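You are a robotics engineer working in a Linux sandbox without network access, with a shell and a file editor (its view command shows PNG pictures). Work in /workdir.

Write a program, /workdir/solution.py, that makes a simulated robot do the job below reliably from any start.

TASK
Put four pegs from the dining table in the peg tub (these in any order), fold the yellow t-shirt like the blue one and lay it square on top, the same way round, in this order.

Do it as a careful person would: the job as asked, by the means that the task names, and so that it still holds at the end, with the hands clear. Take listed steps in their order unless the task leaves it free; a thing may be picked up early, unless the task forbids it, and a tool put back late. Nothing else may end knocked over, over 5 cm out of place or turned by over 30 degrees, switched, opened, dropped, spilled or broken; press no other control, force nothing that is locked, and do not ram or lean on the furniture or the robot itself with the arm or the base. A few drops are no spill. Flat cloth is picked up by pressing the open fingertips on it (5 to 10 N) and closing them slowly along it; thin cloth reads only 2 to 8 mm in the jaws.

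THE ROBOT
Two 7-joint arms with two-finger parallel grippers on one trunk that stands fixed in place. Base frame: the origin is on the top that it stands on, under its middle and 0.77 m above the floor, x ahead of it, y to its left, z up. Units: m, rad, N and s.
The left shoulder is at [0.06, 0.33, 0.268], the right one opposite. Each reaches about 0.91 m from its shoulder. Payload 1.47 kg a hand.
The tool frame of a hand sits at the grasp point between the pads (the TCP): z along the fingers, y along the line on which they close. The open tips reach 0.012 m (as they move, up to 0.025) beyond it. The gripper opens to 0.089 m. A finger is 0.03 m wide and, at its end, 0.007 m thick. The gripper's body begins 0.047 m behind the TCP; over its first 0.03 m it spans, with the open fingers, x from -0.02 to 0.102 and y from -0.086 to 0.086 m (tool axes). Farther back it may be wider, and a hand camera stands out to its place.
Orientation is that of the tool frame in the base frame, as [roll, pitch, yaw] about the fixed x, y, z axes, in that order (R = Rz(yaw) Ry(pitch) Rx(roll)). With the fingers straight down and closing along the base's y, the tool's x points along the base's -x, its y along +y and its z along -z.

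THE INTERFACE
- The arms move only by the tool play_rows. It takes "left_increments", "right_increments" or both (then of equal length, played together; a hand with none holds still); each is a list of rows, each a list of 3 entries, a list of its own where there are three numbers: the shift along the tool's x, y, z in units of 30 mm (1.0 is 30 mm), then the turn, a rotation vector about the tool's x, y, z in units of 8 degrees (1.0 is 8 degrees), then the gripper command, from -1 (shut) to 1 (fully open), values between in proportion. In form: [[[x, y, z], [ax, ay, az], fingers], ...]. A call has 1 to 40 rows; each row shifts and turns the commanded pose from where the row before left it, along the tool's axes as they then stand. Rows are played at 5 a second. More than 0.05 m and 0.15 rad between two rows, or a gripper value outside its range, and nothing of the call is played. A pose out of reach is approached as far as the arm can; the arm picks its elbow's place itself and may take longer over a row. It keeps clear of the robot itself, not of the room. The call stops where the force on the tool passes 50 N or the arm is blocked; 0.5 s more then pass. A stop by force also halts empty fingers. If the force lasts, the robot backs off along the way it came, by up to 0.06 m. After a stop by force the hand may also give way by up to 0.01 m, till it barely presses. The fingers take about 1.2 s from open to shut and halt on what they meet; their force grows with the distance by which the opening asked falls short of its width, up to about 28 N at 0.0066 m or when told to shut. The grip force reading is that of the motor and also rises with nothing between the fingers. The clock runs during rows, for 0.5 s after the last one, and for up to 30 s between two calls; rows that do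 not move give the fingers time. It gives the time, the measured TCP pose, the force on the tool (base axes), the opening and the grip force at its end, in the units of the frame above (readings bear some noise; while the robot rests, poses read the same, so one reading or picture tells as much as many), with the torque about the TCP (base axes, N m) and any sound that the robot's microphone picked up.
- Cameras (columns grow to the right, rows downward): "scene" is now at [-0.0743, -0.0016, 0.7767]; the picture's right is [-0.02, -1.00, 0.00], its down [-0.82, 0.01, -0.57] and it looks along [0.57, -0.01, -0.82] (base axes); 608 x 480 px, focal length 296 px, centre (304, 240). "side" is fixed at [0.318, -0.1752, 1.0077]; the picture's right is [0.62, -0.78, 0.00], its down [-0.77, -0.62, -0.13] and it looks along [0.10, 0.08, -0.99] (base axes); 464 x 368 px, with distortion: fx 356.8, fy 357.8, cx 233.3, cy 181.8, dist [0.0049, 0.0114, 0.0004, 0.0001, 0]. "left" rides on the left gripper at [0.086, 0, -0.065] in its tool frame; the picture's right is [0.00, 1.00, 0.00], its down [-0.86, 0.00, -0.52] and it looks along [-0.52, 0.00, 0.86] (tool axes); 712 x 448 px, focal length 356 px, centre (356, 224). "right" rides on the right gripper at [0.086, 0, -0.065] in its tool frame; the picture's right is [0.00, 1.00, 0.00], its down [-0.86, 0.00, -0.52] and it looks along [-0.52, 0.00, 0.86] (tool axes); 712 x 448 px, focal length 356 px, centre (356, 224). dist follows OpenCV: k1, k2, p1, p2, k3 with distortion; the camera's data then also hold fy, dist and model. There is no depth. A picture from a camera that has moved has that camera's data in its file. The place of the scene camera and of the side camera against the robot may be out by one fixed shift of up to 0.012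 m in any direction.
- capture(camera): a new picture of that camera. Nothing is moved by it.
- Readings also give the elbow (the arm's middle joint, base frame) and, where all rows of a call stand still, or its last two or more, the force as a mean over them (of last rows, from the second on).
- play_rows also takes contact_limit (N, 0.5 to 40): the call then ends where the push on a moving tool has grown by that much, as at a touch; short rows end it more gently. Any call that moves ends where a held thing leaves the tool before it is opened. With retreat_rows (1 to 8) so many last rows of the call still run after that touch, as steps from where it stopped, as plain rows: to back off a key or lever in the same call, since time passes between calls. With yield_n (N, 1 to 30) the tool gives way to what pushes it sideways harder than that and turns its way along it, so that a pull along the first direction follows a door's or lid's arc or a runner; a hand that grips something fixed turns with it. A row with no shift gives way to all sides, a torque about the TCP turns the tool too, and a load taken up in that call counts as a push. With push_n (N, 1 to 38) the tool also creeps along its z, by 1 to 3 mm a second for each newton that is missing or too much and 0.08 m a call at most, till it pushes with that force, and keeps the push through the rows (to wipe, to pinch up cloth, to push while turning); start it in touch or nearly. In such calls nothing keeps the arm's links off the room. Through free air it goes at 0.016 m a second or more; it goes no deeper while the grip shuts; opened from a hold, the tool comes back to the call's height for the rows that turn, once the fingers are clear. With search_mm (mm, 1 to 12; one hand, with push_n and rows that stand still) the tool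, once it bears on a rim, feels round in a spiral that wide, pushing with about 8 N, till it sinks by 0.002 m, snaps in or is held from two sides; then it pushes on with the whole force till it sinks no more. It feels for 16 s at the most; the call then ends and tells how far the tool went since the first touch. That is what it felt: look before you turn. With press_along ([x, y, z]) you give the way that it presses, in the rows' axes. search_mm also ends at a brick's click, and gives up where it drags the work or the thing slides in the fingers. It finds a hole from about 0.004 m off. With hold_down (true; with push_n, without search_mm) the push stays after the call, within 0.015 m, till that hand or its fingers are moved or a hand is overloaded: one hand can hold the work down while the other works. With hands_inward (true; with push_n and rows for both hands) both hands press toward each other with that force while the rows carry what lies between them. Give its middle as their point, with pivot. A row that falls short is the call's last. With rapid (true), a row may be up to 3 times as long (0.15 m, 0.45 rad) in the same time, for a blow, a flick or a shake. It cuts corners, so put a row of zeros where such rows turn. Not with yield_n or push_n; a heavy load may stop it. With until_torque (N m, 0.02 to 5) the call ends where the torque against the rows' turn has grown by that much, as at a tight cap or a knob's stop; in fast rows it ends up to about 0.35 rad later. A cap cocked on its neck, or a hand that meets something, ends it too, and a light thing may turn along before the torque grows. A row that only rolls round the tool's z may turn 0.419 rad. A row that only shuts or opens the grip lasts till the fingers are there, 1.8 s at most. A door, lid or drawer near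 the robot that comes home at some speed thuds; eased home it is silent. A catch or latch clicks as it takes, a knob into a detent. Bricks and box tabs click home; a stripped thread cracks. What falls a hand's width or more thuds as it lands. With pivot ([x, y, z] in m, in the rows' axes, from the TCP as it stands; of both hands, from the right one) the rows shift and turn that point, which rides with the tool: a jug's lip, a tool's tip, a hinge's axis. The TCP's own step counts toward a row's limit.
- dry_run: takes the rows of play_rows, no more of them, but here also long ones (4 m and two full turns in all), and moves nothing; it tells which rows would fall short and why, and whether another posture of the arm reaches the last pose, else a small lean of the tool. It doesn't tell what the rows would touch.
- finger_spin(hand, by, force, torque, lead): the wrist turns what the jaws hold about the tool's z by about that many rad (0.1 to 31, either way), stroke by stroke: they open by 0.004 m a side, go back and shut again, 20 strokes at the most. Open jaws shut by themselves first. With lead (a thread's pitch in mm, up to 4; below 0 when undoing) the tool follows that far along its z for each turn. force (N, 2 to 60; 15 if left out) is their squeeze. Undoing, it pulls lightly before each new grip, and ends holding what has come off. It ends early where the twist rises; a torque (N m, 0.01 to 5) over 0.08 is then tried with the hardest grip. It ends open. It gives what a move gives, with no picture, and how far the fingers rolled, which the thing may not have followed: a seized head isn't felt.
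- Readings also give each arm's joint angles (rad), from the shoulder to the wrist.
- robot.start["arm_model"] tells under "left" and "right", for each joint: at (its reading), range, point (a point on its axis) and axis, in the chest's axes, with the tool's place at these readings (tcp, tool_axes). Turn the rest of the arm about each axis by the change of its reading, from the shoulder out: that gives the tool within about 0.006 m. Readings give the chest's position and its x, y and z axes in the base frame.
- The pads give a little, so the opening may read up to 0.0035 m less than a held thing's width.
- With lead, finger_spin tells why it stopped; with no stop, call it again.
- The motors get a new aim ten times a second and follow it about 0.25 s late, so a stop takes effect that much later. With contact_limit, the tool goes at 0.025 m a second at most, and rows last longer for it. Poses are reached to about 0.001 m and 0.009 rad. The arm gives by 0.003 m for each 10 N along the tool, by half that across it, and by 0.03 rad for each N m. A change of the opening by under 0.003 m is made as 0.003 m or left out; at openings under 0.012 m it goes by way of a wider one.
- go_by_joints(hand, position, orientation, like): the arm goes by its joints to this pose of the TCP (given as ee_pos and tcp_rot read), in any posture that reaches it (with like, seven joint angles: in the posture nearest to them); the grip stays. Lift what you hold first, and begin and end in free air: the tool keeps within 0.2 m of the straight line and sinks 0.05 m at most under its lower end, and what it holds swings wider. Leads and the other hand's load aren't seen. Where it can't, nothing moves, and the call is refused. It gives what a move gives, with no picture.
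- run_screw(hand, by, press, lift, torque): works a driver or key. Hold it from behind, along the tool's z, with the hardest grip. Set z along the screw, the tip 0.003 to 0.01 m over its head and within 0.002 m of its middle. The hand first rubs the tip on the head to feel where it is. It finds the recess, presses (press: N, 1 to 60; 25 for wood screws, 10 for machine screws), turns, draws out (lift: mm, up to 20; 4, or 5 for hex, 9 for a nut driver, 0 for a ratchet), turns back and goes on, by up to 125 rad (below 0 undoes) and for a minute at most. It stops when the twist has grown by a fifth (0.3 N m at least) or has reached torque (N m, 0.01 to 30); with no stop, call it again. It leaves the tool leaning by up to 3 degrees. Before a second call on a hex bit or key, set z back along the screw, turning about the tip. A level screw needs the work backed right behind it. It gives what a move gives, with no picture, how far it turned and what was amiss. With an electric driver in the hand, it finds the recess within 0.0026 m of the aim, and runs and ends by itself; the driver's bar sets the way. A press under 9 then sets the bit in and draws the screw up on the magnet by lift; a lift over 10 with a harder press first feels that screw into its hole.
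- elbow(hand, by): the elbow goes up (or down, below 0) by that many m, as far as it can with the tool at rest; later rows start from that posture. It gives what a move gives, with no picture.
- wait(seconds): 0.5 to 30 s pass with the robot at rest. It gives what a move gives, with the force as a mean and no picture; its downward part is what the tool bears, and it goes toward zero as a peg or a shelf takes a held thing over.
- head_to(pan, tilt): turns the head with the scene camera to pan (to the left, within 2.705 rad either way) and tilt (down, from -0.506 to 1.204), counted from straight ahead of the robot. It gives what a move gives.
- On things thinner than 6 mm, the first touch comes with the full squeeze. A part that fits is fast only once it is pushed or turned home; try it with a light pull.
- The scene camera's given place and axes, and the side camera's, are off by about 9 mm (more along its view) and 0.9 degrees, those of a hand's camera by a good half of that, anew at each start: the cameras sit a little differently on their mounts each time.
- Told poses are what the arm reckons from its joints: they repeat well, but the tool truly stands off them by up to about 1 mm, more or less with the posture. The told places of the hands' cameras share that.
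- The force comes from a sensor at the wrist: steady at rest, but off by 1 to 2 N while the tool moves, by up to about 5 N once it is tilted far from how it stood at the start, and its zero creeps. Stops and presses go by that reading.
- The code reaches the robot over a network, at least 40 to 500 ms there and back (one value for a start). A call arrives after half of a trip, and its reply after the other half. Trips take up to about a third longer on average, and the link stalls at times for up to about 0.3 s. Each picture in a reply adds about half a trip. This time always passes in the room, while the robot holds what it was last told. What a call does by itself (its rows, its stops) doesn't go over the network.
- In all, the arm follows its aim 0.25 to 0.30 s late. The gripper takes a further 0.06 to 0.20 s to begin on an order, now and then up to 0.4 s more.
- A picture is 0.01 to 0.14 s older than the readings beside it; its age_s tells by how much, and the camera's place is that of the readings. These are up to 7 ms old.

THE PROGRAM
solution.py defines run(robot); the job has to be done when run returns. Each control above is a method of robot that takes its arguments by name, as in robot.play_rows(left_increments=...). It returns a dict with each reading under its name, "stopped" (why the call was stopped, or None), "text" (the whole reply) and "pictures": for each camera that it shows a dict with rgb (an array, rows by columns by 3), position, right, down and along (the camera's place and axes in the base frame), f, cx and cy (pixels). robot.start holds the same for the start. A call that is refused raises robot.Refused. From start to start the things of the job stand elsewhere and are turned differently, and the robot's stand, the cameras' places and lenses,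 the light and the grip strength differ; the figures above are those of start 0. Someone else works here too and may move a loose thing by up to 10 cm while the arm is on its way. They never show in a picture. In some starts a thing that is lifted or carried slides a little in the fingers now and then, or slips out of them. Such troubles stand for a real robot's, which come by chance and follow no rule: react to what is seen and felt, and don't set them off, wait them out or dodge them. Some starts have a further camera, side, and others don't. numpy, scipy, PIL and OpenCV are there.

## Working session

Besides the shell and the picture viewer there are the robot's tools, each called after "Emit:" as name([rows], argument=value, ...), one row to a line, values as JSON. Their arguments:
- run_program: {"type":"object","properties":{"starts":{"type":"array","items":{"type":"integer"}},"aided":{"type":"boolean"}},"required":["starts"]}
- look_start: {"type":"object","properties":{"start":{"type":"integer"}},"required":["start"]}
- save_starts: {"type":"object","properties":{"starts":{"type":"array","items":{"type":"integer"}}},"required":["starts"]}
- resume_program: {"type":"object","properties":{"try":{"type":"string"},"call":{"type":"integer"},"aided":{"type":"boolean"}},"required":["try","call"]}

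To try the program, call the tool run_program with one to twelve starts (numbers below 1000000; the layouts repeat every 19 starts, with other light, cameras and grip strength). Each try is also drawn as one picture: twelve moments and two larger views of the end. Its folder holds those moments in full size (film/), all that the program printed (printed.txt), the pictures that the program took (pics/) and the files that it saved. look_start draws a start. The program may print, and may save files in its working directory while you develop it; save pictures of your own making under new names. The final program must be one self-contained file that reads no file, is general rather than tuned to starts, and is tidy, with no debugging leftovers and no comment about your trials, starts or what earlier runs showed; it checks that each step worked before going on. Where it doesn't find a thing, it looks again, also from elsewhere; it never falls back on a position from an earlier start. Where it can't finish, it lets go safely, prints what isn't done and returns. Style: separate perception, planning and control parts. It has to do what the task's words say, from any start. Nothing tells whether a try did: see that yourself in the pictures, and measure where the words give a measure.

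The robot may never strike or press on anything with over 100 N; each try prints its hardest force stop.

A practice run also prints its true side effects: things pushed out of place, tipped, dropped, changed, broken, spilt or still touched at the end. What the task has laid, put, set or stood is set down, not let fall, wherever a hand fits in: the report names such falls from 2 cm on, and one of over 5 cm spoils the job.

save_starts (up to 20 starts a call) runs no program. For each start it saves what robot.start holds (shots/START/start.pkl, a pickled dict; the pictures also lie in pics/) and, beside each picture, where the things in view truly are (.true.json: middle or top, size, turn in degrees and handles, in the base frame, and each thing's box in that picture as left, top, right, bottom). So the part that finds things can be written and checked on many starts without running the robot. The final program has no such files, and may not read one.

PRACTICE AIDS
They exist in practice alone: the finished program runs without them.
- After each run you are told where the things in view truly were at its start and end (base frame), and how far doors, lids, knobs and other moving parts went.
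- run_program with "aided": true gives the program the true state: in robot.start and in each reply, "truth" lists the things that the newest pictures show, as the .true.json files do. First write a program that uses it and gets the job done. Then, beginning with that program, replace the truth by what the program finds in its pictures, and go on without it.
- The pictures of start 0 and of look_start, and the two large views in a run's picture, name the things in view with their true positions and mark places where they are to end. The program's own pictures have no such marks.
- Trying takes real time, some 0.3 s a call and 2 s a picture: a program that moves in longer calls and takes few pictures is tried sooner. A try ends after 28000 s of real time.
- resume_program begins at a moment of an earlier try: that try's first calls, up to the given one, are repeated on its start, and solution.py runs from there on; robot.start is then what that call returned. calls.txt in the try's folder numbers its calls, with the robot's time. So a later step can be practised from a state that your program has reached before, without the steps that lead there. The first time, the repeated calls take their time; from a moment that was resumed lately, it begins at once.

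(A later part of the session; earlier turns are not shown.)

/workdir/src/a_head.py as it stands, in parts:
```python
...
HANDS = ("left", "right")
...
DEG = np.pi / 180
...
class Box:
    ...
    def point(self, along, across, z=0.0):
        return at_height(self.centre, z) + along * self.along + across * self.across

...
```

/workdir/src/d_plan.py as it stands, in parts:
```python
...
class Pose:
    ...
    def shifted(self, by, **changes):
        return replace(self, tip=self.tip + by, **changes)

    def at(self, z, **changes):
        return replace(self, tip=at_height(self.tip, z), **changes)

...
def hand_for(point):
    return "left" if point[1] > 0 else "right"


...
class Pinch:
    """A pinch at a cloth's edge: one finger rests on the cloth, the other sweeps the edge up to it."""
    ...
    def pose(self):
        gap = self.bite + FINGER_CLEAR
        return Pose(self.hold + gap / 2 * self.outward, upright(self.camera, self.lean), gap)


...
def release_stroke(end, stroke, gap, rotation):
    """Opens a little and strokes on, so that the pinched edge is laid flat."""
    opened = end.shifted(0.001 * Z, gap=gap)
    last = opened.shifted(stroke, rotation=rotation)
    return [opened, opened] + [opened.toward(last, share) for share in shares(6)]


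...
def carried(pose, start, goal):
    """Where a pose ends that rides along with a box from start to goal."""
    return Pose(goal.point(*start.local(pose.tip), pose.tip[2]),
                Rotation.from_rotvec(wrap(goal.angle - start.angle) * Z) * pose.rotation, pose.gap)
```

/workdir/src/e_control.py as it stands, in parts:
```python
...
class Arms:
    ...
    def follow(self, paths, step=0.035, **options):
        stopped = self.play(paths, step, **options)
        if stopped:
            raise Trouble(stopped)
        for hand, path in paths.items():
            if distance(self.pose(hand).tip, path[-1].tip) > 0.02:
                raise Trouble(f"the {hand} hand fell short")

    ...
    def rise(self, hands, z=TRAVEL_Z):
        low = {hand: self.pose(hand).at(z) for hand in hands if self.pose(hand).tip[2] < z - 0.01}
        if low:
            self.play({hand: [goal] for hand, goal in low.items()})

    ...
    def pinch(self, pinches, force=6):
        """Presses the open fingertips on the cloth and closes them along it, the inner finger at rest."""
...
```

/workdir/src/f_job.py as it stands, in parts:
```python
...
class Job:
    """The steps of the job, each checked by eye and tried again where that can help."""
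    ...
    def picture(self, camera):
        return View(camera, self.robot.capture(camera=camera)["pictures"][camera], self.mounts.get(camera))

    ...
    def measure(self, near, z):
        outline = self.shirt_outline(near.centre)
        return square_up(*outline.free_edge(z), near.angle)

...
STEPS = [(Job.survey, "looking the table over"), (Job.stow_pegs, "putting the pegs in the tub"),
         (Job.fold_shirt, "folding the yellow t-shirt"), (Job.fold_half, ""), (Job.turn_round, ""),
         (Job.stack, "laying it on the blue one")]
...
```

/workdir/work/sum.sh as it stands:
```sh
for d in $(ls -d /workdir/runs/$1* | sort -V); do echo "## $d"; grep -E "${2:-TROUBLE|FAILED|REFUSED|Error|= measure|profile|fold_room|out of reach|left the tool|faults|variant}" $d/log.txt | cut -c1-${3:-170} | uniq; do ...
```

```bash
cd /workdir && sh work/sum.sh 015; COLS=6 python3 work/tops.py 015 -3: 
```

```text
## /workdir/runs/015_start0
start 0 variant PULL=0
  = fold_room 0.0200
  TROUBLE in lay_over stopped in row 4 (right hand): the force on the tool passed its limit at 50 N (the readings are from after the stop); the commanded pose is now the 
  TROUBLE in fold_side stopped in row 4 (right hand): the force on the tool passed its limit at 50 N (the readings are from after the stop); the commanded pose is now the
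  = fold_room 0.0166
  = fold_room -0.0007
  = measure Box(0.4933,0.0514 a0.3 L0.4465 W0.1882 H0.000)
    profile [96 96 96 94 95 95 93 92] [96 95 95 94 94 93 93 91]
  = measure Box(0.4933,0.0513 a0.3 L0.4464 W0.1882 H0.000)
    profile [96 96 96 94 95 95 93 92] [96 95 95 94 94 93 92 92]
  = measure Box(0.3770,0.0512 a180.7 L0.2088 W0.1889 H0.000)
    profile [93 94 94 95 95 95 96 96] [96 95 94 94 95 95 96 96]
  = measure Box(0.4193,0.0539 a-3.1 L0.2118 W0.1896 H0.000)
    profile [91 93 94 95 96 96 97 97] [93 93 94 95 96 97 97 97]
  = measure Box(0.4043,0.3375 a1.1 L0.2127 W0.1966 H0.000)
    profile [ 96  98  98  99 102 103 104 104] [ 95  95  96  98  99 100 101 101]
## /workdir/runs/015_start2
start 2 variant STROKE_PUSH=2
  = fold_room 0.0108
  = fold_room 0.0107
  = measure Box(0.4448,0.0323 a-0.0 L0.4487 W0.1854 H0.000)
    profile [93 93 94 94 94 91 90 88] [95 94 94 93 93 91 90 90]
  = measure Box(0.4448,0.0322 a-0.0 L0.4487 W0.1854 H0.000)
    profile [93 93 94 95 94 91 90 88] [94 94 94 93 93 91 90 89]
  = measure Box(0.3729,0.0255 a180.7 L0.2116 W0.1854 H0.000)
    profile [92 93 93 93 93 93 93 94] [92 93 93 93 93 93 93 93]
  = measure Box(0.4220,0.0270 a-2.3 L0.2167 W0.1852 H0.000)
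    profile [92 93 93 93 93 93 93 93] [91 93 93 93 93 93 93 93]
  = measure Box(0.3471,0.3115 a0.3 L0.2130 W0.1904 H0.000)
    profile [ 91  93  94 100 100  98  98  97] [91 92 93 97 97 96 95 94]
## /workdir/runs/015_start3
start 3 variant PACKET_BITE=0.024; SPREAD=0.006
  = fold_room 0.0280
  = fold_room 0.0165
  = measure Box(0.4413,0.0311 a0.9 L0.4436 W0.1826 H0.000)
    profile [91 92 93 93 93 92 90 88] [92 93 92 92 92 90 90 90]
  = measure Box(0.4413,0.0310 a0.9 L0.4434 W0.1826 H0.000)
    profile [91 92 93 93 93 92 90 87] [92 93 92 92 92 91 90 90]
  = measure Box(0.3643,0.0339 a180.6 L0.2184 W0.1809 H0.000)
    profile [92 92 91 91 90 90 90 90] [95 93 91 91 91 91 91 91]
  = measure Box(0.4226,0.0346 a-1.8 L0.2164 W0.1816 H0.000)
    profile [90 91 92 91 91 91 92 92] [92 90 91 91 92 92 91 91]
  = measure Box(0.3495,0.3181 a4.4 L0.2113 W0.2006 H0.000)
    profile [-13  48  90  98 102 114 116  94] [102 101  99 103 130 131 115 104]
## /workdir/runs/015_start6
start 6 variant PACKET_BITE=0.024; STROKE_PUSH=2; SPREAD=0.0
  = fold_room 0.0370
  = fold_room 0.0020
  = measure Box(0.4391,0.0402 a0.9 L0.4452 W0.1831 H0.000)
    profile [91 92 92 93 93 93 92 90] [92 92 92 91 92 93 93 92]
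  = measure Box(0.4392,0.0402 a0.9 L0.4454 W0.1832 H0.000)
    profile [91 92 92 93 93 93 92 90] [92 92 92 91 92 93 93 92]
  = measure Box(0.3686,0.0406 a180.7 L0.2167 W0.1813 H0.000)
    profile [91 91 91 91 91 90 90 90] [92 92 92 91 90 90 91 92]
  = measure Box(0.4175,0.0390 a-5.6 L0.2176 W0.1812 H0.000)
    profile [90 90 91 91 91 91 93 93] [89 90 91 91 92 91 92 92]
  = measure Box(0.3615,0.3635 a1.4 L0.2200 W0.1913 H0.000)
    profile [92 92 93 96 97 97 98 96] [ 96  95  95  96  99 101 103  99]
## /workdir/runs/015_start7
start 7 variant PULL=0.005; LAND=0.014
  = fold_room 0.0138
  = fold_room 0.0165
  = measure Box(0.4908,-0.0193 a0.0 L0.4466 W0.1812 H0.000)
    profile [89 90 91 92 92 92 92 90] [89 91 91 91 92 91 91 90]
  = measure Box(0.4909,-0.0193 a0.1 L0.4466 W0.1812 H0.000)
    profile [89 90 91 92 92 92 91 89] [89 92 91 91 92 91 91 90]
  = measure Box(0.3803,-0.0184 a180.6 L0.2118 W0.1799 H0.000)
    profile [90 91 91 91 91 89 92 91] [94 93 90 90 90 90 90 90]
  = measure Box(0.4236,-0.0211 a-4.4 L0.2142 W0.1801 H0.000)
    profile [88 89 91 91 91 92 95 88] [91 89 89 90 90 92 92 91]
  = measure Box(0.4102,0.2868 a3.2 L0.2134 W0.1890 H0.000)
    profile [ 90  91  94  97  98 101 102  90] [92 91 93 95 95 97 99 99]
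## /workdir/runs/015_start9
start 9 variant EXTRA=2; SPREAD=0.006
  = fold_room 0.0186
  = fold_room -0.0049
  TROUBLE in lay_over a pinch missed the cloth
  TROUBLE in fold_side a pinch missed the cloth
  = fold_room -0.0091
  = measure Box(0.4368,0.0603 a3.6 L0.4450 W0.1846 H0.000)
    profile [92 93 93 93 93 93 93 91] [92 94 94 94 93 93 92 91]
  = measure Box(0.4366,0.0603 a3.6 L0.4451 W0.1846 H0.000)
    profile [92 93 93 93 93 93 93 91] [92 94 94 94 93 93 92 91]
  = measure Box(0.3723,0.0593 a183.4 L0.2159 W0.1878 H0.000)
    profile [95 95 94 94 95 95 94 93] [95 94 94 95 95 94 94 94]
  = measure Box(0.4246,0.0570 a-6.8 L0.2157 W0.1855 H0.000)
    profile [93 92 92 94 94 94 94 93] [93 91 93 94 94 94 93 93]
  = measure Box(0.3569,0.3501 a7.8 L0.2114 W0.1943 H0.000)
    profile [ 94  94  95  98 100 100 100  97] [ 95  95  98  99 104 106 106  87]
  = measure Box(0.3593,0.3504 a6.8 L0.2149 W0.1974 H0.000)
    profile [ 94  95  97 100 103 103 104  93] [ 97  96  99 100 104 106 106  87]
## /workdir/runs/015_start10
start 10 variant STROKE_DZ=-0.004; LAND=0.014
  = fold_room 0.0258
  = fold_room 0.0103
  = measure Box(0.4416,0.0279 a-0.2 L0.4474 W0.1844 H0.000)
    profile [92 93 94 93 94 92 91 89] [92 93 93 94 93 92 91 89]
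  = measure Box(0.4417,0.0280 a-0.2 L0.4475 W0.1843 H0.000)
    profile [92 93 94 94 94 92 91 89] [92 93 93 94 93 92 91 89]
  = measure Box(0.3734,0.0274 a178.9 L0.2187 W0.1823 H0.000)
    profile [91 92 93 92 91 91 91 90] [93 92 92 92 91 90 91 91]
  = measure Box(0.4211,0.0248 a-1.5 L0.2181 W0.1837 H0.000)
    profile [90 92 93 93 93 92 92 91] [92 92 93 93 93 92 92 91]
  = measure Box(0.3679,0.3509 a5.6 L0.2162 W0.1974 H0.000)
    profile [ 90  93  96  99 101 102 102 101] [ 94  96  98  99 102 104 105 104]
## /workdir/runs/015_start11
start 11 variant PACKET_BITE=0.018; STROKE_PUSH=1.5
  = fold_room 0.0316
  = fold_room 0.0165
  = measure Box(0.4413,0.0299 a-0.1 L0.4452 W0.1818 H0.000)
    profile [88 91 92 93 93 92 91 89] [91 91 91 92 92 92 92 91]
  = measure Box(0.4415,0.0298 a-0.1 L0.4449 W0.1817 H0.000)
    profile [88 91 92 93 93 92 91 89] [90 91 91 92 91 92 92 91]
  = measure Box(0.3647,0.0291 a180.8 L0.2185 W0.1796 H0.000)
    profile [93 92 90 90 90 91 90 88] [92 91 91 91 91 89 88 88]
  = measure Box(0.4239,0.0274 a-2.9 L0.2177 W0.1808 H0.000)
    profile [91 90 91 91 91 90 92 91] [90 90 91 92 91 91 90 89]
  = measure Box(0.3465,0.3556 a5.5 L0.2181 W0.1888 H0.000)
    profile [ 94  94  94  95  99 100  99  98] [91 93 96 95 96 98 99 98]
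## /workdir/runs/015_start12
start 12 variant PACKET_BITE=0.028; PULL=0.004; STROKE_PUSH=3; SHOULDER_BITE=0.03; LAND=0.01
  = fold_room 0.0234
  = fold_room 0.0071
  = measure Box(0.4427,0.0296 a0.6 L0.4481 W0.1830 H0.000)
    profile [91 92 93 93 93 92 91 89] [91 92 92 93 93 92 91 91]
  = measure Box(0.4425,0.0296 a0.6 L0.4480 W0.1831 H0.000)
    profile [92 92 93 93 93 91 91 90] [91 92 92 93 93 92 91 91]
  = measure Box(0.3682,0.0320 a180.4 L0.2188 W0.1854 H0.000)
    profile [93 94 93 93 92 93 95 91] [97 94 93 93 93 93 94 94]
  = measure Box(0.4239,0.0306 a-4.6 L0.2186 W0.1838 H0.000)
    profile [91 92 92 92 93 92 96 94] [94 92 92 92 92 93 93 93]
  = measure Box(0.3485,0.3459 a2.4 L0.2146 W0.2000 H0.000)
    profile [ 92  93  98 100 102 104 104 101] [ 96  96  96 101 104 104 104 103]
## /workdir/runs/015_start13
start 13 variant PACKET_BITE=0.024; EXTRA=1.5; SHOULDER_BITE=0.044
  = fold_room 0.0137
  = fold_room -0.0028
  = measure Box(0.3936,-0.0039 a-0.1 L0.4482 W0.1879 H0.000)
    profile [94 94 94 95 95 94 95 91] [94 95 96 95 95 94 94 93]
  = measure Box(0.3936,-0.0042 a-0.1 L0.4481 W0.1880 H0.000)
    profile [94 94 95 95 95 95 94 92] [94 95 95 96 95 94 94 92]
  = measure Box(0.3755,-0.0103 a179.9 L0.2147 W0.1885 H0.000)
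    profile [95 94 95 95 95 93 93 93] [97 96 95 94 94 94 95 94]
  = measure Box(0.4190,-0.0120 a-5.0 L0.2146 W0.1880 H0.000)
    profile [94 95 96 96 96 94 93 94] [95 95 95 94 94 94 95 93]
  = measure Box(0.3013,0.2711 a3.9 L0.2146 W0.2046 H0.000)
    profile [100 102 102 103 107 108 109 109] [ 96  98 101 106 108 106 104  81]
  = measure Box(0.2991,0.2865 a3.6 L0.2122 W0.1890 H0.000)
    profile [96 96 95 94 95 97 94 95] [ 95  98 105 117 120 120 116  94]
## /workdir/runs/015_start16
start 16 variant PACKET_BITE=0.045; STROKE_PUSH=2
  = fold_room 0.0370
  = fold_room 0.0134
  = measure Box(0.4418,0.0272 a0.6 L0.4459 W0.1800 H0.000)
    profile [88 89 89 90 91 91 91 90] [88 90 90 90 91 91 91 91]
  = measure Box(0.4416,0.0273 a0.6 L0.4460 W0.1797 H0.000)
    profile [88 89 89 90 91 91 91 90] [88 90 90 90 91 91 92 92]
  = measure Box(0.3779,0.0271 a179.0 L0.2141 W0.1847 H0.000)
    profile [89 90 92 94 94 95 94 84] [93 93 93 93 93 93 92 92]
  = measure Box(0.4290,0.0223 a-7.0 L0.2155 W0.1830 H0.000)
    profile [87 89 92 93 94 97 97 84] [92 91 91 92 92 92 92 92]
  = measure Box(0.3730,0.3381 a2.5 L0.2109 W0.1925 H0.000)
    profile [ 95  95  96 100 101 101 100  92] [94 95 97 98 98 98 96 96]
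## /workdir/runs/015_start17
start 17 variant PACKET_BITE=0.028; STROKE_DZ=0.003
  = fold_room 0.0157
  = fold_room 0.0165
  = measure Box(0.4924,-0.0240 a0.5 L0.4481 W0.1824 H0.000)
    profile [90 91 92 92 93 91 91 89] [91 92 92 92 92 91 91 90]
  = measure Box(0.4923,-0.0240 a0.6 L0.4481 W0.1824 H0.000)
    profile [90 91 92 92 93 91 91 89] [91 92 92 92 92 91 91 90]
  = measure Box(0.3654,-0.0248 a180.5 L0.2266 W0.1832 H0.000)
    profile [93 92 92 92 92 90 91 90] [93 92 92 92 92 91 90 87]
  = measure Box(0.4198,-0.0267 a-2.5 L0.2247 W0.1842 H0.000)
    profile [91 92 92 94 94 93 94 92] [91 92 92 93 93 93 93 90]
  = measure Box(0.3936,0.2797 a4.0 L0.2200 W0.1925 H0.000)
    profile [ 95  96  96  97  98 102 103 101] [ 90  93  95  97  99  98 101  95]
```

View /workdir/work/m1.png

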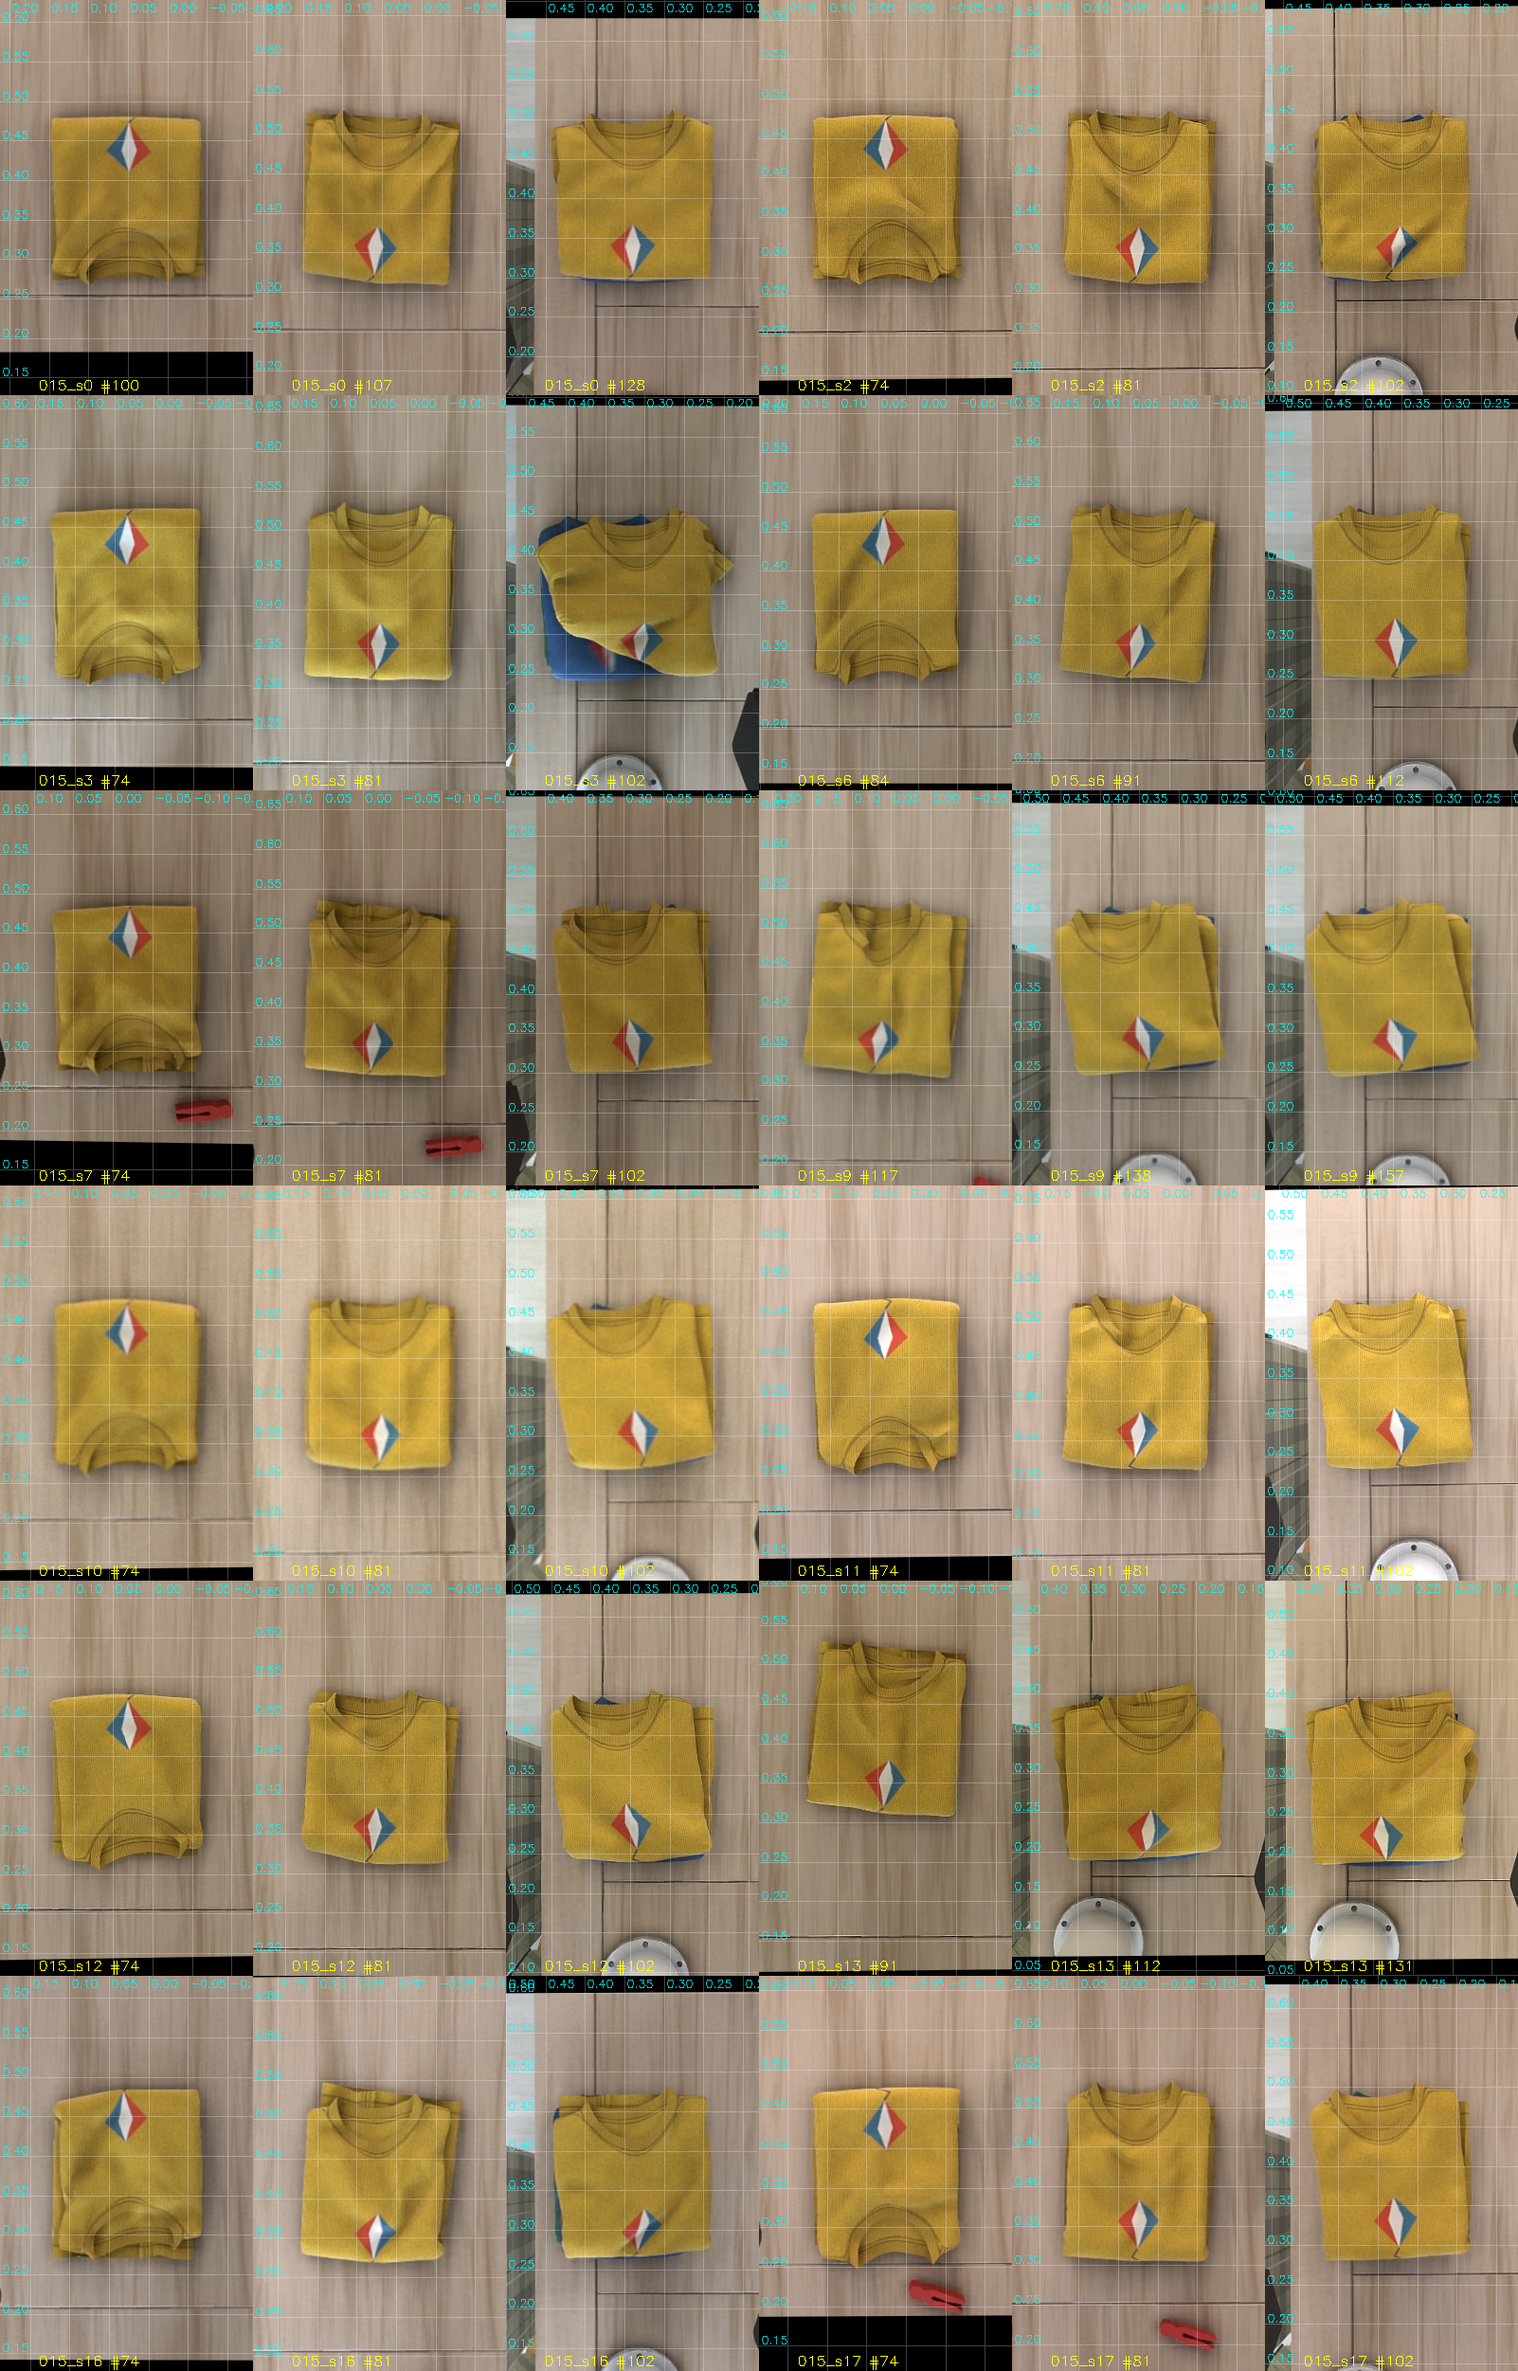

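```bash
cd /workdir && for s in 0 2 3 10 13 16; do echo "## $s"; sed -n '/STAGE stack/,$p' runs/015_start$s/log.txt | grep -E "press|pinch|stack|lower|truth" | grep -v -E "approach|travel|capture" | cut -c1-230 | sed 's/J3,7=[-0-9.,]*//g; s/ t=[0-9]* w=[0-9]*//'; done; echo; sed -n '/STAGE fold_shirt/,/STAGE fold_half/p' runs/015_start0/log.txt | head -40 | cut -c1-260
```

```text
## 0
=== STAGE stack after call 107
#116 press<pinch<stack l[0.424 0.137 0.033] F[-0. -0.  0.] g0.0432/0.1  r[ 0.415 -0.029  0.032] F[ 0. -0.  1.] g0.0436/0.2 
#117 pinch<stack<run l[0.425 0.115 0.033] F[0. 1. 5.] g0.0068/21.5  r[ 0.418 -0.008  0.033] F[ 0. -2.  7.] g0.0076/15.8 
#118 stack<run<run l[0.398 0.398 0.129] F[ 0. -1. -0.] g0.0065/20.7  r[0.4   0.275 0.128] F[ 0.  0. -0.] g0.0068/14.8 
#119 stack<run<run l[0.398 0.398 0.092] F[0. 0. 0.] g0.0065/20.5  r[0.401 0.275 0.093] F[0. 0. 0.] g0.0068/15.0 
#120 lower<stack<run l[0.4   0.398 0.08 ] F[ 0. -0.  2.] g0.0065/20.8  r[0.4   0.275 0.079] F[-0.  0.  1.] g0.0068/14.6 
#121 stack<run<run l[0.398 0.408 0.081] F[ 0. -1.  1.] g0.0196/0.3  r[0.401 0.264 0.079] F[0. 0. 0.] g0.02/0.1 
#122 stack<run<run l[0.398 0.458 0.08 ] F[ 0. -0.  0.] g0.0196/0.0  r[0.402 0.215 0.079] F[ 0.  1. -0.] g0.02/0.0 
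#123 rise<stack<run l[0.397 0.458 0.183] F[ 0. -0. -0.] g0.0196/0.0  r[0.403 0.214 0.183] F[ 0.  0. -1.] g0.02/0.1 
    truth {'centre': [0.395, 0.338, 0.053], 'top_z': 0.079, 'own_corners': [[0.496, 0.389, 0.051], [0.499, 0.289, 0.051], [0.423, 0.38, 0.055], [0.419, 0.3, 0.051]], 'lies_open': 0.27, 'neck': [0.496, 0.338, 0.05]}
## 2
=== STAGE stack after call 81
#90 press<pinch<stack l[0.426 0.107 0.032] F[-0.  1.  1.] g0.0428/0.0  r[ 0.419 -0.053  0.031] F[-1. -0.  1.] g0.0428/0.0 
#91 pinch<stack<run l[0.426 0.085 0.033] F[-1.  1.  6.] g0.0064/27.8  r[ 0.42  -0.031  0.033] F[-1. -2.  6.] g0.0071/20.9 
#92 stack<run<run l[0.344 0.379 0.132] F[-0.  0. -0.] g0.006/28.0  r[0.346 0.262 0.131] F[-1.  0. -0.] g0.0069/18.8 
#93 stack<run<run l[0.343 0.378 0.093] F[-0.  0. -0.] g0.006/27.9  r[0.347 0.262 0.094] F[-0. -0. -0.] g0.0069/19.1 
#94 lower<stack<run l[0.344 0.379 0.081] F[ 0. -0.  3.] g0.006/28.3  r[0.348 0.263 0.08 ] F[-1. -1.  2.] g0.0069/18.9 
#95 stack<run<run l[0.343 0.389 0.081] F[-0.  0. -0.] g0.02/0.1  r[0.347 0.252 0.08 ] F[-1.  0.  0.] g0.02/0.0 
#96 stack<run<run l[0.342 0.437 0.075] F[-0.  0. -0.] g0.02/0.0  r[0.35  0.204 0.075] F[-1.  0.  0.] g0.02/0.2 
#97 rise<stack<run l[0.341 0.437 0.185] F[-0.  0. -0.] g0.02/0.0  r[0.35  0.204 0.185] F[-1. -0. -0.] g0.02/0.0 
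    truth {'centre': [0.337, 0.311, 0.054], 'top_z': 0.08, 'own_corners': [[0.439, 0.36, 0.048], [0.435, 0.259, 0.051], [0.353, 0.364, 0.055], [0.363, 0.26, 0.052]], 'lies_open': 0.26, 'neck': [0.439, 0.307, 0.048]}
## 3
=== STAGE stack after call 81
#90 press<pinch<stack l[0.426 0.119 0.033] F[-0. -0.  1.] g0.032/0.3  r[ 0.42  -0.05   0.033] F[ 0. -0.  0.] g0.032/0.1 
#91 pinch<stack<run l[0.427 0.102 0.032] F[1. 0. 6.] g0.0039/28.1  r[ 0.422 -0.033  0.032] F[ 0. -3.  6.] g0.006/11.1 
#92 stack<run<run l[0.343 0.415 0.128] F[ 0. -1. -1.] g0.0039/27.9  r[0.35  0.279 0.127] F[ 0. -0. -0.] g0.0048/27.8 
#93 stack<run<run l[0.345 0.414 0.09 ] F[-0. -1.  0.] g0.0039/28.2  r[0.352 0.28  0.092] F[0. 0. 2.] g0.0048/27.7 
#94 lower<stack<run l[0.346 0.414 0.079] F[ 0. -0.  0.] g0.0039/27.8  r[0.354 0.28  0.085] F[1. 0. 2.] g0.0048/28.3 
#95 stack<run<run l[0.344 0.423 0.079] F[-0. -1. -0.] g0.02/0.0  r[0.353 0.269 0.084] F[0. 0. 1.] g0.02/0.4 
#96 stack<run<run l[0.341 0.473 0.079] F[-0. -1. -0.] g0.02/0.0  r[0.356 0.219 0.082] F[-0.  0. -0.] g0.02/0.0 
#97 rise<stack<run l[0.34  0.473 0.18 ] F[ 0. -0.  0.] g0.02/0.0  r[0.355 0.219 0.18 ] F[-0. -0. -0.] g0.02/0.1 
    truth {'centre': [0.348, 0.287, 0.052], 'top_z': 0.085, 'own_corners': [[0.406, 0.186, 0.014], [0.429, 0.277, 0.043], [0.384, 0.291, 0.051], [0.404, 0.322, 0.043]], 'lies_open': 0.27, 'neck': [0.44, 0.311, 0.043]}
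## 10
=== STAGE stack after call 81
#90 press<pinch<stack l[0.424 0.105 0.032] F[-0.  0.  0.] g0.0437/0.0  r[ 0.418 -0.057  0.033] F[-0. -1.  0.] g0.0428/0.0 
#91 pinch<stack<run l[0.425 0.082 0.034] F[0. 0. 7.] g0.0071/23.1  r[ 0.42  -0.035  0.032] F[-0. -3.  6.] g0.0071/18.8 
#92 stack<run<run l[0.362 0.404 0.129] F[-0. -0. -0.] g0.0067/23.0  r[0.372 0.286 0.13 ] F[ 0. -0.  0.] g0.0063/17.6 
#93 stack<run<run l[0.364 0.404 0.093] F[-0. -0.  0.] g0.0067/22.3  r[0.371 0.286 0.093] F[-0. -0.  0.] g0.0063/17.3 
#94 lower<stack<run l[0.365 0.403 0.081] F[0. 0. 2.] g0.0067/22.6  r[0.37  0.287 0.08 ] F[-0. -0.  2.] g0.0063/17.8 
#95 stack<run<run l[0.364 0.413 0.078] F[-1. -1.  2.] g0.0199/0.4  r[0.371 0.277 0.077] F[-0. -0.  0.] g0.0195/0.4 
#96 stack<run<run l[0.36  0.463 0.078] F[-0. -0.  0.] g0.0199/0.1  r[0.375 0.227 0.076] F[ 0. -0.  0.] g0.0195/0.2 
#97 rise<stack<run l[0.361 0.462 0.183] F[ 0. -0. -0.] g0.0199/0.1  r[0.375 0.227 0.183] F[-0. -0.  0.] g0.0195/0.0 
    truth {'centre': [0.359, 0.352, 0.053], 'top_z': 0.08, 'own_corners': [[0.458, 0.407, 0.052], [0.461, 0.313, 0.051], [0.371, 0.393, 0.054], [0.373, 0.341, 0.046]], 'lies_open': 0.28, 'neck': [0.461, 0.373, 0.05]}
## 13
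=== STAGE stack after call 91
#100 press<pinch<stack l[0.427 0.075 0.033] F[0. 0. 1.] g0.0325/0.1  r[ 0.412 -0.1    0.033] F[0. 0. 0.] g0.032/0.1 
#101 pinch<stack<run l[0.426 0.058 0.033] F[-0.  2.  6.] g0.006/16.8  r[ 0.415 -0.084  0.032] F[ 0. -1.  5.] g0.0039/25.8 
#102 stack<run<run l[0.29  0.348 0.131] F[ 0. -0.  0.] g0.0057/16.4  r[0.293 0.205 0.129] F[ 0.  1. -0.] g0.0036/25.6 
#103 stack<run<run l[0.289 0.347 0.093] F[0. 0. 0.] g0.0057/16.2  r[0.295 0.204 0.093] F[0. 1. 0.] g0.0036/26.0 
#104 lower<stack<run l[0.29  0.348 0.079] F[ 1. -0.  3.] g0.0057/16.4  r[0.296 0.206 0.079] F[0. 1. 2.] g0.0036/25.7 
#105 stack<run<run l[0.289 0.356 0.08 ] F[1. 0. 1.] g0.0195/0.1  r[0.296 0.196 0.079] F[0. 1. 1.] g0.0195/0.0 
#106 stack<run<run l[0.287 0.406 0.08 ] F[0. 0. 0.] g0.0195/0.0  r[0.298 0.145 0.079] F[ 0.  1. -0.] g0.0195/0.1 
#107 rise<stack<run l[0.288 0.407 0.183] F[0. 0. 0.] g0.0195/0.0  r[0.297 0.145 0.183] F[ 0.  1. -0.] g0.0195/0.1 
    truth {'centre': [0.291, 0.267, 0.053], 'top_z': 0.078, 'own_corners': [[0.393, 0.334, 0.052], [0.404, 0.264, 0.053], [0.337, 0.222, 0.052], [0.302, 0.306, 0.047]], 'lies_open': 0.29, 'neck': [0.386, 0.261, 0.052]}
#119 press<stack<run l[0.349 0.334 0.086] F[0. 0. 1.] g0.0/21.3  r[0.353 0.224 0.086] F[-0.  1. -0.] g0.0/18.5 
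#120 stack<run<run l[0.346 0.377 0.083] F[-0. -3.  0.] g0.0/20.6  r[0.355 0.181 0.081] F[ 0.  4. -0.] g0.0/18.9 
#121 rise<stack<run l[0.346 0.377 0.122] F[ 0.  0. -0.] g0.0/21.3  r[0.354 0.18  0.121] F[ 0.  1. -0.] g0.0/18.4 
#122 stack<run<run l[0.232 0.332 0.088] F[0. 0. 0.] g0.0/21.2  r[0.233 0.219 0.089] F[0. 1. 0.] g0.0/19.0 
#123 press<stack<run l[0.232 0.332 0.086] F[0. 0. 0.] g0.0/20.9  r[0.233 0.219 0.086] F[0. 1. 0.] g0.0/18.6 
#124 stack<run<run l[0.23  0.376 0.084] F[0. 0. 0.] g0.0/20.9  r[0.235 0.175 0.082] F[ 0.  1. -0.] g0.0/19.1 
#125 rise<stack<run l[0.229 0.375 0.121] F[ 0.  0. -0.] g0.0/21.0  r[0.234 0.176 0.122] F[ 0.  0. -0.] g0.0/18.8 
#126 rise<stack<run l[0.23  0.376 0.181] F[0. 0. 0.] g0.0/21.3  r[0.235 0.175 0.182] F[ 0.  1. -0.] g0.0/18.4 
    truth {'centre': [0.29, 0.277, 0.052], 'top_z': 0.087, 'own_corners': [[0.394, 0.341, 0.053], [0.403, 0.266, 0.053], [0.335, 0.225, 0.051], [0.303, 0.309, 0.047]], 'lies_open': 0.28, 'neck': [0.385, 0.27, 0.051]}
## 16
=== STAGE stack after call 81
#90 press<pinch<stack l[0.438 0.096 0.031] F[0. 1. 1.] g0.0528/0.2  r[ 0.42  -0.052  0.03 ] F[ 0. -0.  0.] g0.0536/0.1 
#91 pinch<stack<run l[0.436 0.07  0.034] F[1. 4. 5.] g0.0077/22.1  r[ 0.424 -0.025  0.03 ] F[-1. -2.  6.] g0.0091/23.2 
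#92 stack<run<run l[0.368 0.403 0.129] F[ 0.  3. -0.] g0.0077/20.9  r[0.368 0.307 0.125] F[ 1. -2.  0.] g0.0088/22.9 
#93 stack<run<run l[0.368 0.403 0.088] F[0. 1. 1.] g0.0077/21.4  r[0.371 0.306 0.087] F[ 0. -0.  0.] g0.0088/23.3 
#94 lower<stack<run l[0.369 0.403 0.081] F[0. 1. 2.] g0.0077/20.9  r[0.37  0.306 0.079] F[ 0. -0.  1.] g0.0088/22.7 
#95 stack<run<run l[0.368 0.413 0.081] F[0. 0. 0.] g0.0195/0.2  r[0.37  0.297 0.082] F[-0.  0. -0.] g0.02/0.1 
#96 stack<run<run l[0.367 0.462 0.077] F[0. 0. 0.] g0.0195/0.0  r[0.372 0.249 0.076] F[0. 0. 0.] g0.02/0.3 
#97 rise<stack<run l[0.367 0.462 0.179] F[ 1.  0. -0.] g0.0195/0.0  r[0.371 0.249 0.178] F[ 0.  0. -0.] g0.02/0.1 
    truth {'centre': [0.36, 0.339, 0.055], 'top_z': 0.082, 'own_corners': [[0.47, 0.381, 0.052], [0.471, 0.297, 0.057], [0.385, 0.38, 0.055], [0.345, 0.328, 0.046]], 'lies_open': 0.27, 'neck': [0.455, 0.343, 0.047]}

=== STAGE fold_shirt after call 22
#23 travel<park<look_from t=41 w=38 r[ 0.32  -0.52   0.292] F[-0.  0.  0.] g0.0887/0.1 J3,7=-0.1,-0.6
#24 travel<look_from<look_down_on t=44 w=40 l[0.438 0.032 0.36 ] F[-0.  0. -1.] g0.0887/0.0 J3,7=0.3,0.9
#25 capture left picture<look_from<look_down_on
  = track_shirt [ShirtBox(0.4984,0.0313 a-0.1 L0.4488 W0.3305 H0.000), 0.9906]
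    truth {'centre': [0.507, 0.03, 0.002], 'top_z': 0.008, 'own_corners': [[0.276, -0.136, 0.002], [0.275, 0.197, 0.002], [0.622, 0.283, 0.003], [0.622, -0.222, 0.003]], 'lies_open': 1.0, 'neck': [0.71, 0.03, 0.002]}
  = fold_room 0.0200
#26 travel<park<approach t=47 w=44 l[0.321 0.52  0.292] F[ 0.  0. -0.] g0.0887/0.0 J3,7=-0.1,-0.6
#27 travel<approach<pinch t=49 w=45 l[0.32  0.52  0.304] F[ 0.  0. -0.] g0.036/0.1 J3,7=-0.1,-0.6
#28 travel<approach<pinch t=51 w=46 l[0.618 0.274 0.164] F[ 0. -0. -0.] g0.036/0.0 J3,7=0.0,0.0
#29 travel<approach<pinch t=53 w=48 r[ 0.32  -0.52   0.305] F[ 0. -0. -0.] g0.0284/0.0 J3,7=-0.1,-0.6
#30 travel<approach<pinch t=56 w=51 r[0.297 0.19  0.166] F[-0.  0.  0.] g0.0284/0.1 J3,7=0.0,1.2
#31 approach<pinch<lay_over t=58 w=55 l[0.62  0.273 0.034] F[ 0.  0. -0.] g0.036/0.0 J3,7=0.0,0.0 r[0.296 0.191 0.034] F[ 0.  0. -0.] g0.0284/0.0 J3,7=0.0,1.2
#32 press<pinch<lay_over t=60 w=62 l[0.62  0.273 0.026] F[-0.  1.  3.] g0.036/0.4 J3,7=0.0,0.0 r[0.296 0.191 0.027] F[-1. -1.  5.] g0.0288/0.2 J3,7=0.0,1.2
#33 pinch<lay_over<fold_side t=61 w=72 l[0.62  0.264 0.027] F[0. 0. 1.] g0.0043/6.7 J3,7=0.0,0.0 r[0.297 0.186 0.027] F[ 0. -0.  1.] g0.0/5.2 J3,7=0.0,1.2
   !! stops so far: 1, the hardest at 50 N
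   !! stopped in row 4 (right hand): the force on the tool passed its limit at 50 N (the readings are from after the stop); the commanded pose is now the measured one
  TROUBLE in lay_over stopped in row 4 (right hand): the force on the tool passed its limit at 50 N (the readings are from after the stop); the commanded pose is now the measured one
  TROUBLE in fold_side stopped in row 4 (right hand): the force on the tool passed its limit at 50 N (the readings are from after the stop); the commanded pose is now the measured one
#34 lower<let_go<retry t=63 w=83 l[0.62  0.264 0.027] F[-0. -0.  2.] g0.0043/6.5 J3,7=0.0,0.0
   !! stops so far: 1, the hardest at 50 N
#35 let_go<retry<fold_shirt t=65 w=106 l[0.621 0.264 0.026] F[0. 1. 2.] g0.0252/0.1 J3,7=0.0,0.0 r[0.296 0.187 0.028] F[0. 0. 0.] g0.0248/0.0 J3,7=0.0,1.2
   !! stops so far: 1, the hardest at 50 N
#36 rise<let_go<retry t=67 w=112 l[0.62  0.264 0.165] F[ 0.  0. -0.] g0.0252/0.1 J3,7=0.0,0.1 r[0.297 0.186 0.165] F[ 0.  0. -0.] g0.0248/0.1 J3,7=0.0,1.2
   !! stops so far: 1, the hardest at 50 N
#37 travel<park<look_from t=68 w=113 r[0.297 0.186 0.152] F[ 0.  0. -0.] g0.0887/0.1 J3,7=0.0,1.2
   !! stops so far: 1, the hardest at 50 N
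#38 travel<park<look_from t=71 w=116 r[ 0.32  -0.52   0.292] F[ 0.  0. -0.] g0.0887/0.1 J3,7=-0.1,-0.6
   !! stops so far: 1, the hardest at 50 N
#39 travel<look_from<look_down_on t=72 w=118 l[0.62  0.262 0.152] F[ 0.  0. -0.] g0.0887/0.0 J3,7=0.0,0.1
   !! stops so far: 1, the hardest at 50 N
#40 travel<look_from<look_down_on t=74 w=120 l[0.438 0.031 0.36 ] F[ 0.  0. -1.] g0.0887/0.1 J3,7=0.3,0.9
   !! stops so far: 1, the hardest at 50 N
#41 capture left picture<look_from<look_down_on
  = track_shirt [ShirtBox(0.4986,0.0359 a0.2 L0.4488 W0.3305 H0.000), 0.9723]
    truth {'centre': [0.508, 0.035, 0.002], 'top_z': 0.012, 'own_corners': [[0.278, -0.132, 0.002], [0.276, 0.197, 0.002], [0.62, 0.275, 0.008], [0.624, -0.216, 0.002]], 'lies_open': 1.0, 'neck': [0.71, 0.037, 0.002]}
  = fold_room 0.0166
#42 travel<park<approach t=77 w=123 l[0.32  0.52  0.292] F[0. 0. 0.] g0.0887/0.0 J3,7=-0.1,-0.6
   !! stops so far: 1, the hardest at 50 N
#43 travel<approach<pinch t=78 w=124 l[0.32  0.52  0.304] F[ 0.  0. -0.] g0.036/0.0 J3,7=-0.1,-0.6
```

View /workdir/runs/015_start10/film.png

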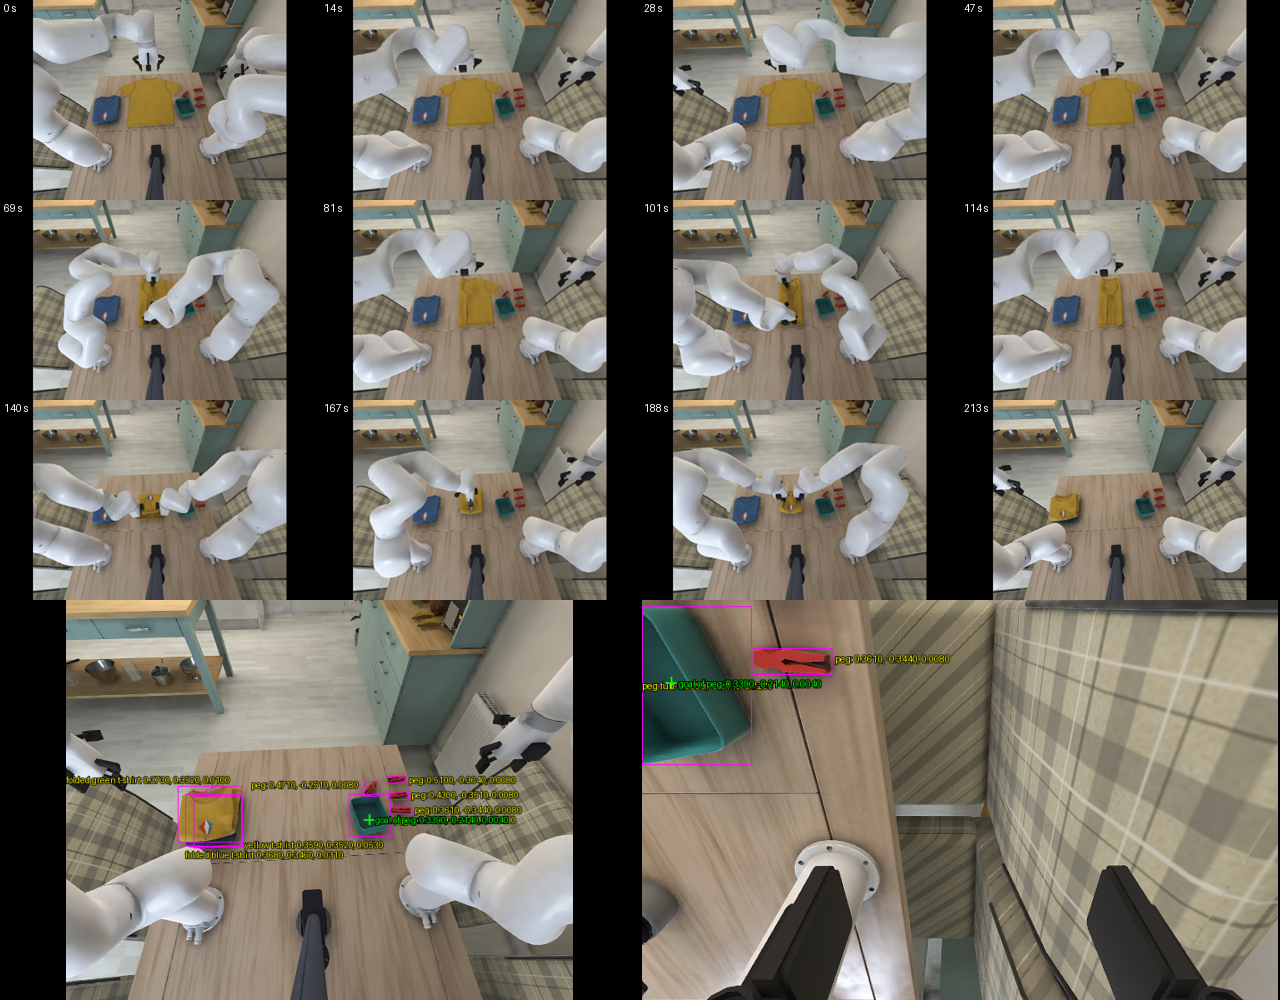

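```bash
cd /workdir && cat work/build.py; sed -n 78,84p runs/015_start10/calls.txt | cut -c1-150
cat > work/x1.py <<'EOF'
MODE='x'; BITE=0.042; OVER=0.0; STROKE=0.05
def stack(self):
    packet = replace(self.packet, height=0.014)
    top = self.pile.height
    pinches = {}
    for side in (1, -1):
        hand, splay = hand_for(side * packet.across), side * 6 * DEG * packet.across
        pinches[hand] = Pinch(packet.point(packet.length / 2 - 0.003, side * 0.074, 0.014), packet.along, BITE,
                              packet.angle + side * np.pi / 2, splay + 6 * DEG * packet.along)
    self.arms.pinch(pinches, 7)
    self.picture('scene')
    hang = packet.length - BITE
    up, down = {}, {}
    for hand in HANDS:
        held = self.arms.pose(hand)
        high = held.shifted(-0.6 * hang * packet.along).at(top + hang + 0.03)
        over = carried(high, packet, self.pile)
        goal = carried(held, packet, self.pile).shifted(OVER * self.pile.along).at(top + 0.014)
        up[hand] = [held.shifted(0.05 * Z - 0.01 * packet.along), high, over.shifted(-0.4 * hang * self.pile.along)]
        down[hand] = [over.shifted(-0.4 * hang * self.pile.along).at(top + hang - 0.02), goal.shifted(-0.04 * self.pile.along + 0.03 * Z), goal.shifted(0.004 * Z)]
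    self.arms.follow(up, 0.02)
    self.picture('scene'); self.picture('left')
    self.arms.follow(down, 0.015)
    self.picture('scene'); self.picture('left')
    self.arms.follow({hand: release_stroke(self.arms.pose(hand), STROKE * self.pile.along, 0.02, self.arms.pose(hand).rotation) for hand in HANDS})
    self.arms.rise(HANDS, top + 0.12)
    self.packet = self.measure(self.pile, top + 0.012)
Job.stack = stack
STEPS[-1] = (stack, 'x')
EOF
python3 work/build.py from=stack run=015_start10 extra=work/x1.py
```

```text
"""build.py [final] [from=stage run=dir] [to=stage] [skip=a,b] [var=file] [extra=file]"""
import sys,glob,base64,pickle
o=dict(a.split('=',1) if '=' in a else (a,1) for a in sys.argv[1:])
src=''.join(open(f).read() for f in sorted(glob.glob('/workdir/src/*.py')))
if 'final' not in o:
    state=''
    if 'run' in o: state=base64.b64encode(open(glob.glob(f"/workdir/runs/{o['run']}*/state_{o.get('state',o['from'])}.pkl")[0],'rb').read()).decode()
    keys={};var={}
    if 'var' in o:
        var=eval(open(o['var']).read())
        for s in var:
            st=pickle.load(open(f'/workdir/shots/{s}/start.pkl','rb')); keys[s]=list(st['left_ee_pos'])+list(st['right_ee_pos'])
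    if 'extra' in o: src+='\n'+open(o['extra']).read()
    src+=f"\n_STATE={state!r}\n_FROM={o.get('from')!r}\n_TO={o.get('to')!r}\n_SKIP={o.get('skip','').split(',')!r}\n_KEYS={keys!r}\n_VARIANTS={var!r}\n"+open('/workdir/work/z_dev.py').read()
open('/workdir/solution.py','w').write(src); compile(src,'solution.py','exec'); print(len(src.split('\n')),'lines')
78 167.1 s play_rows
79 168.6 s play_rows
80 170.9 s go_by_joints
81 171.2 s capture
82 173.6 s go_by_joints
83 173.9 s capture
84 175.8 s go_by_joints
1237 lines
```

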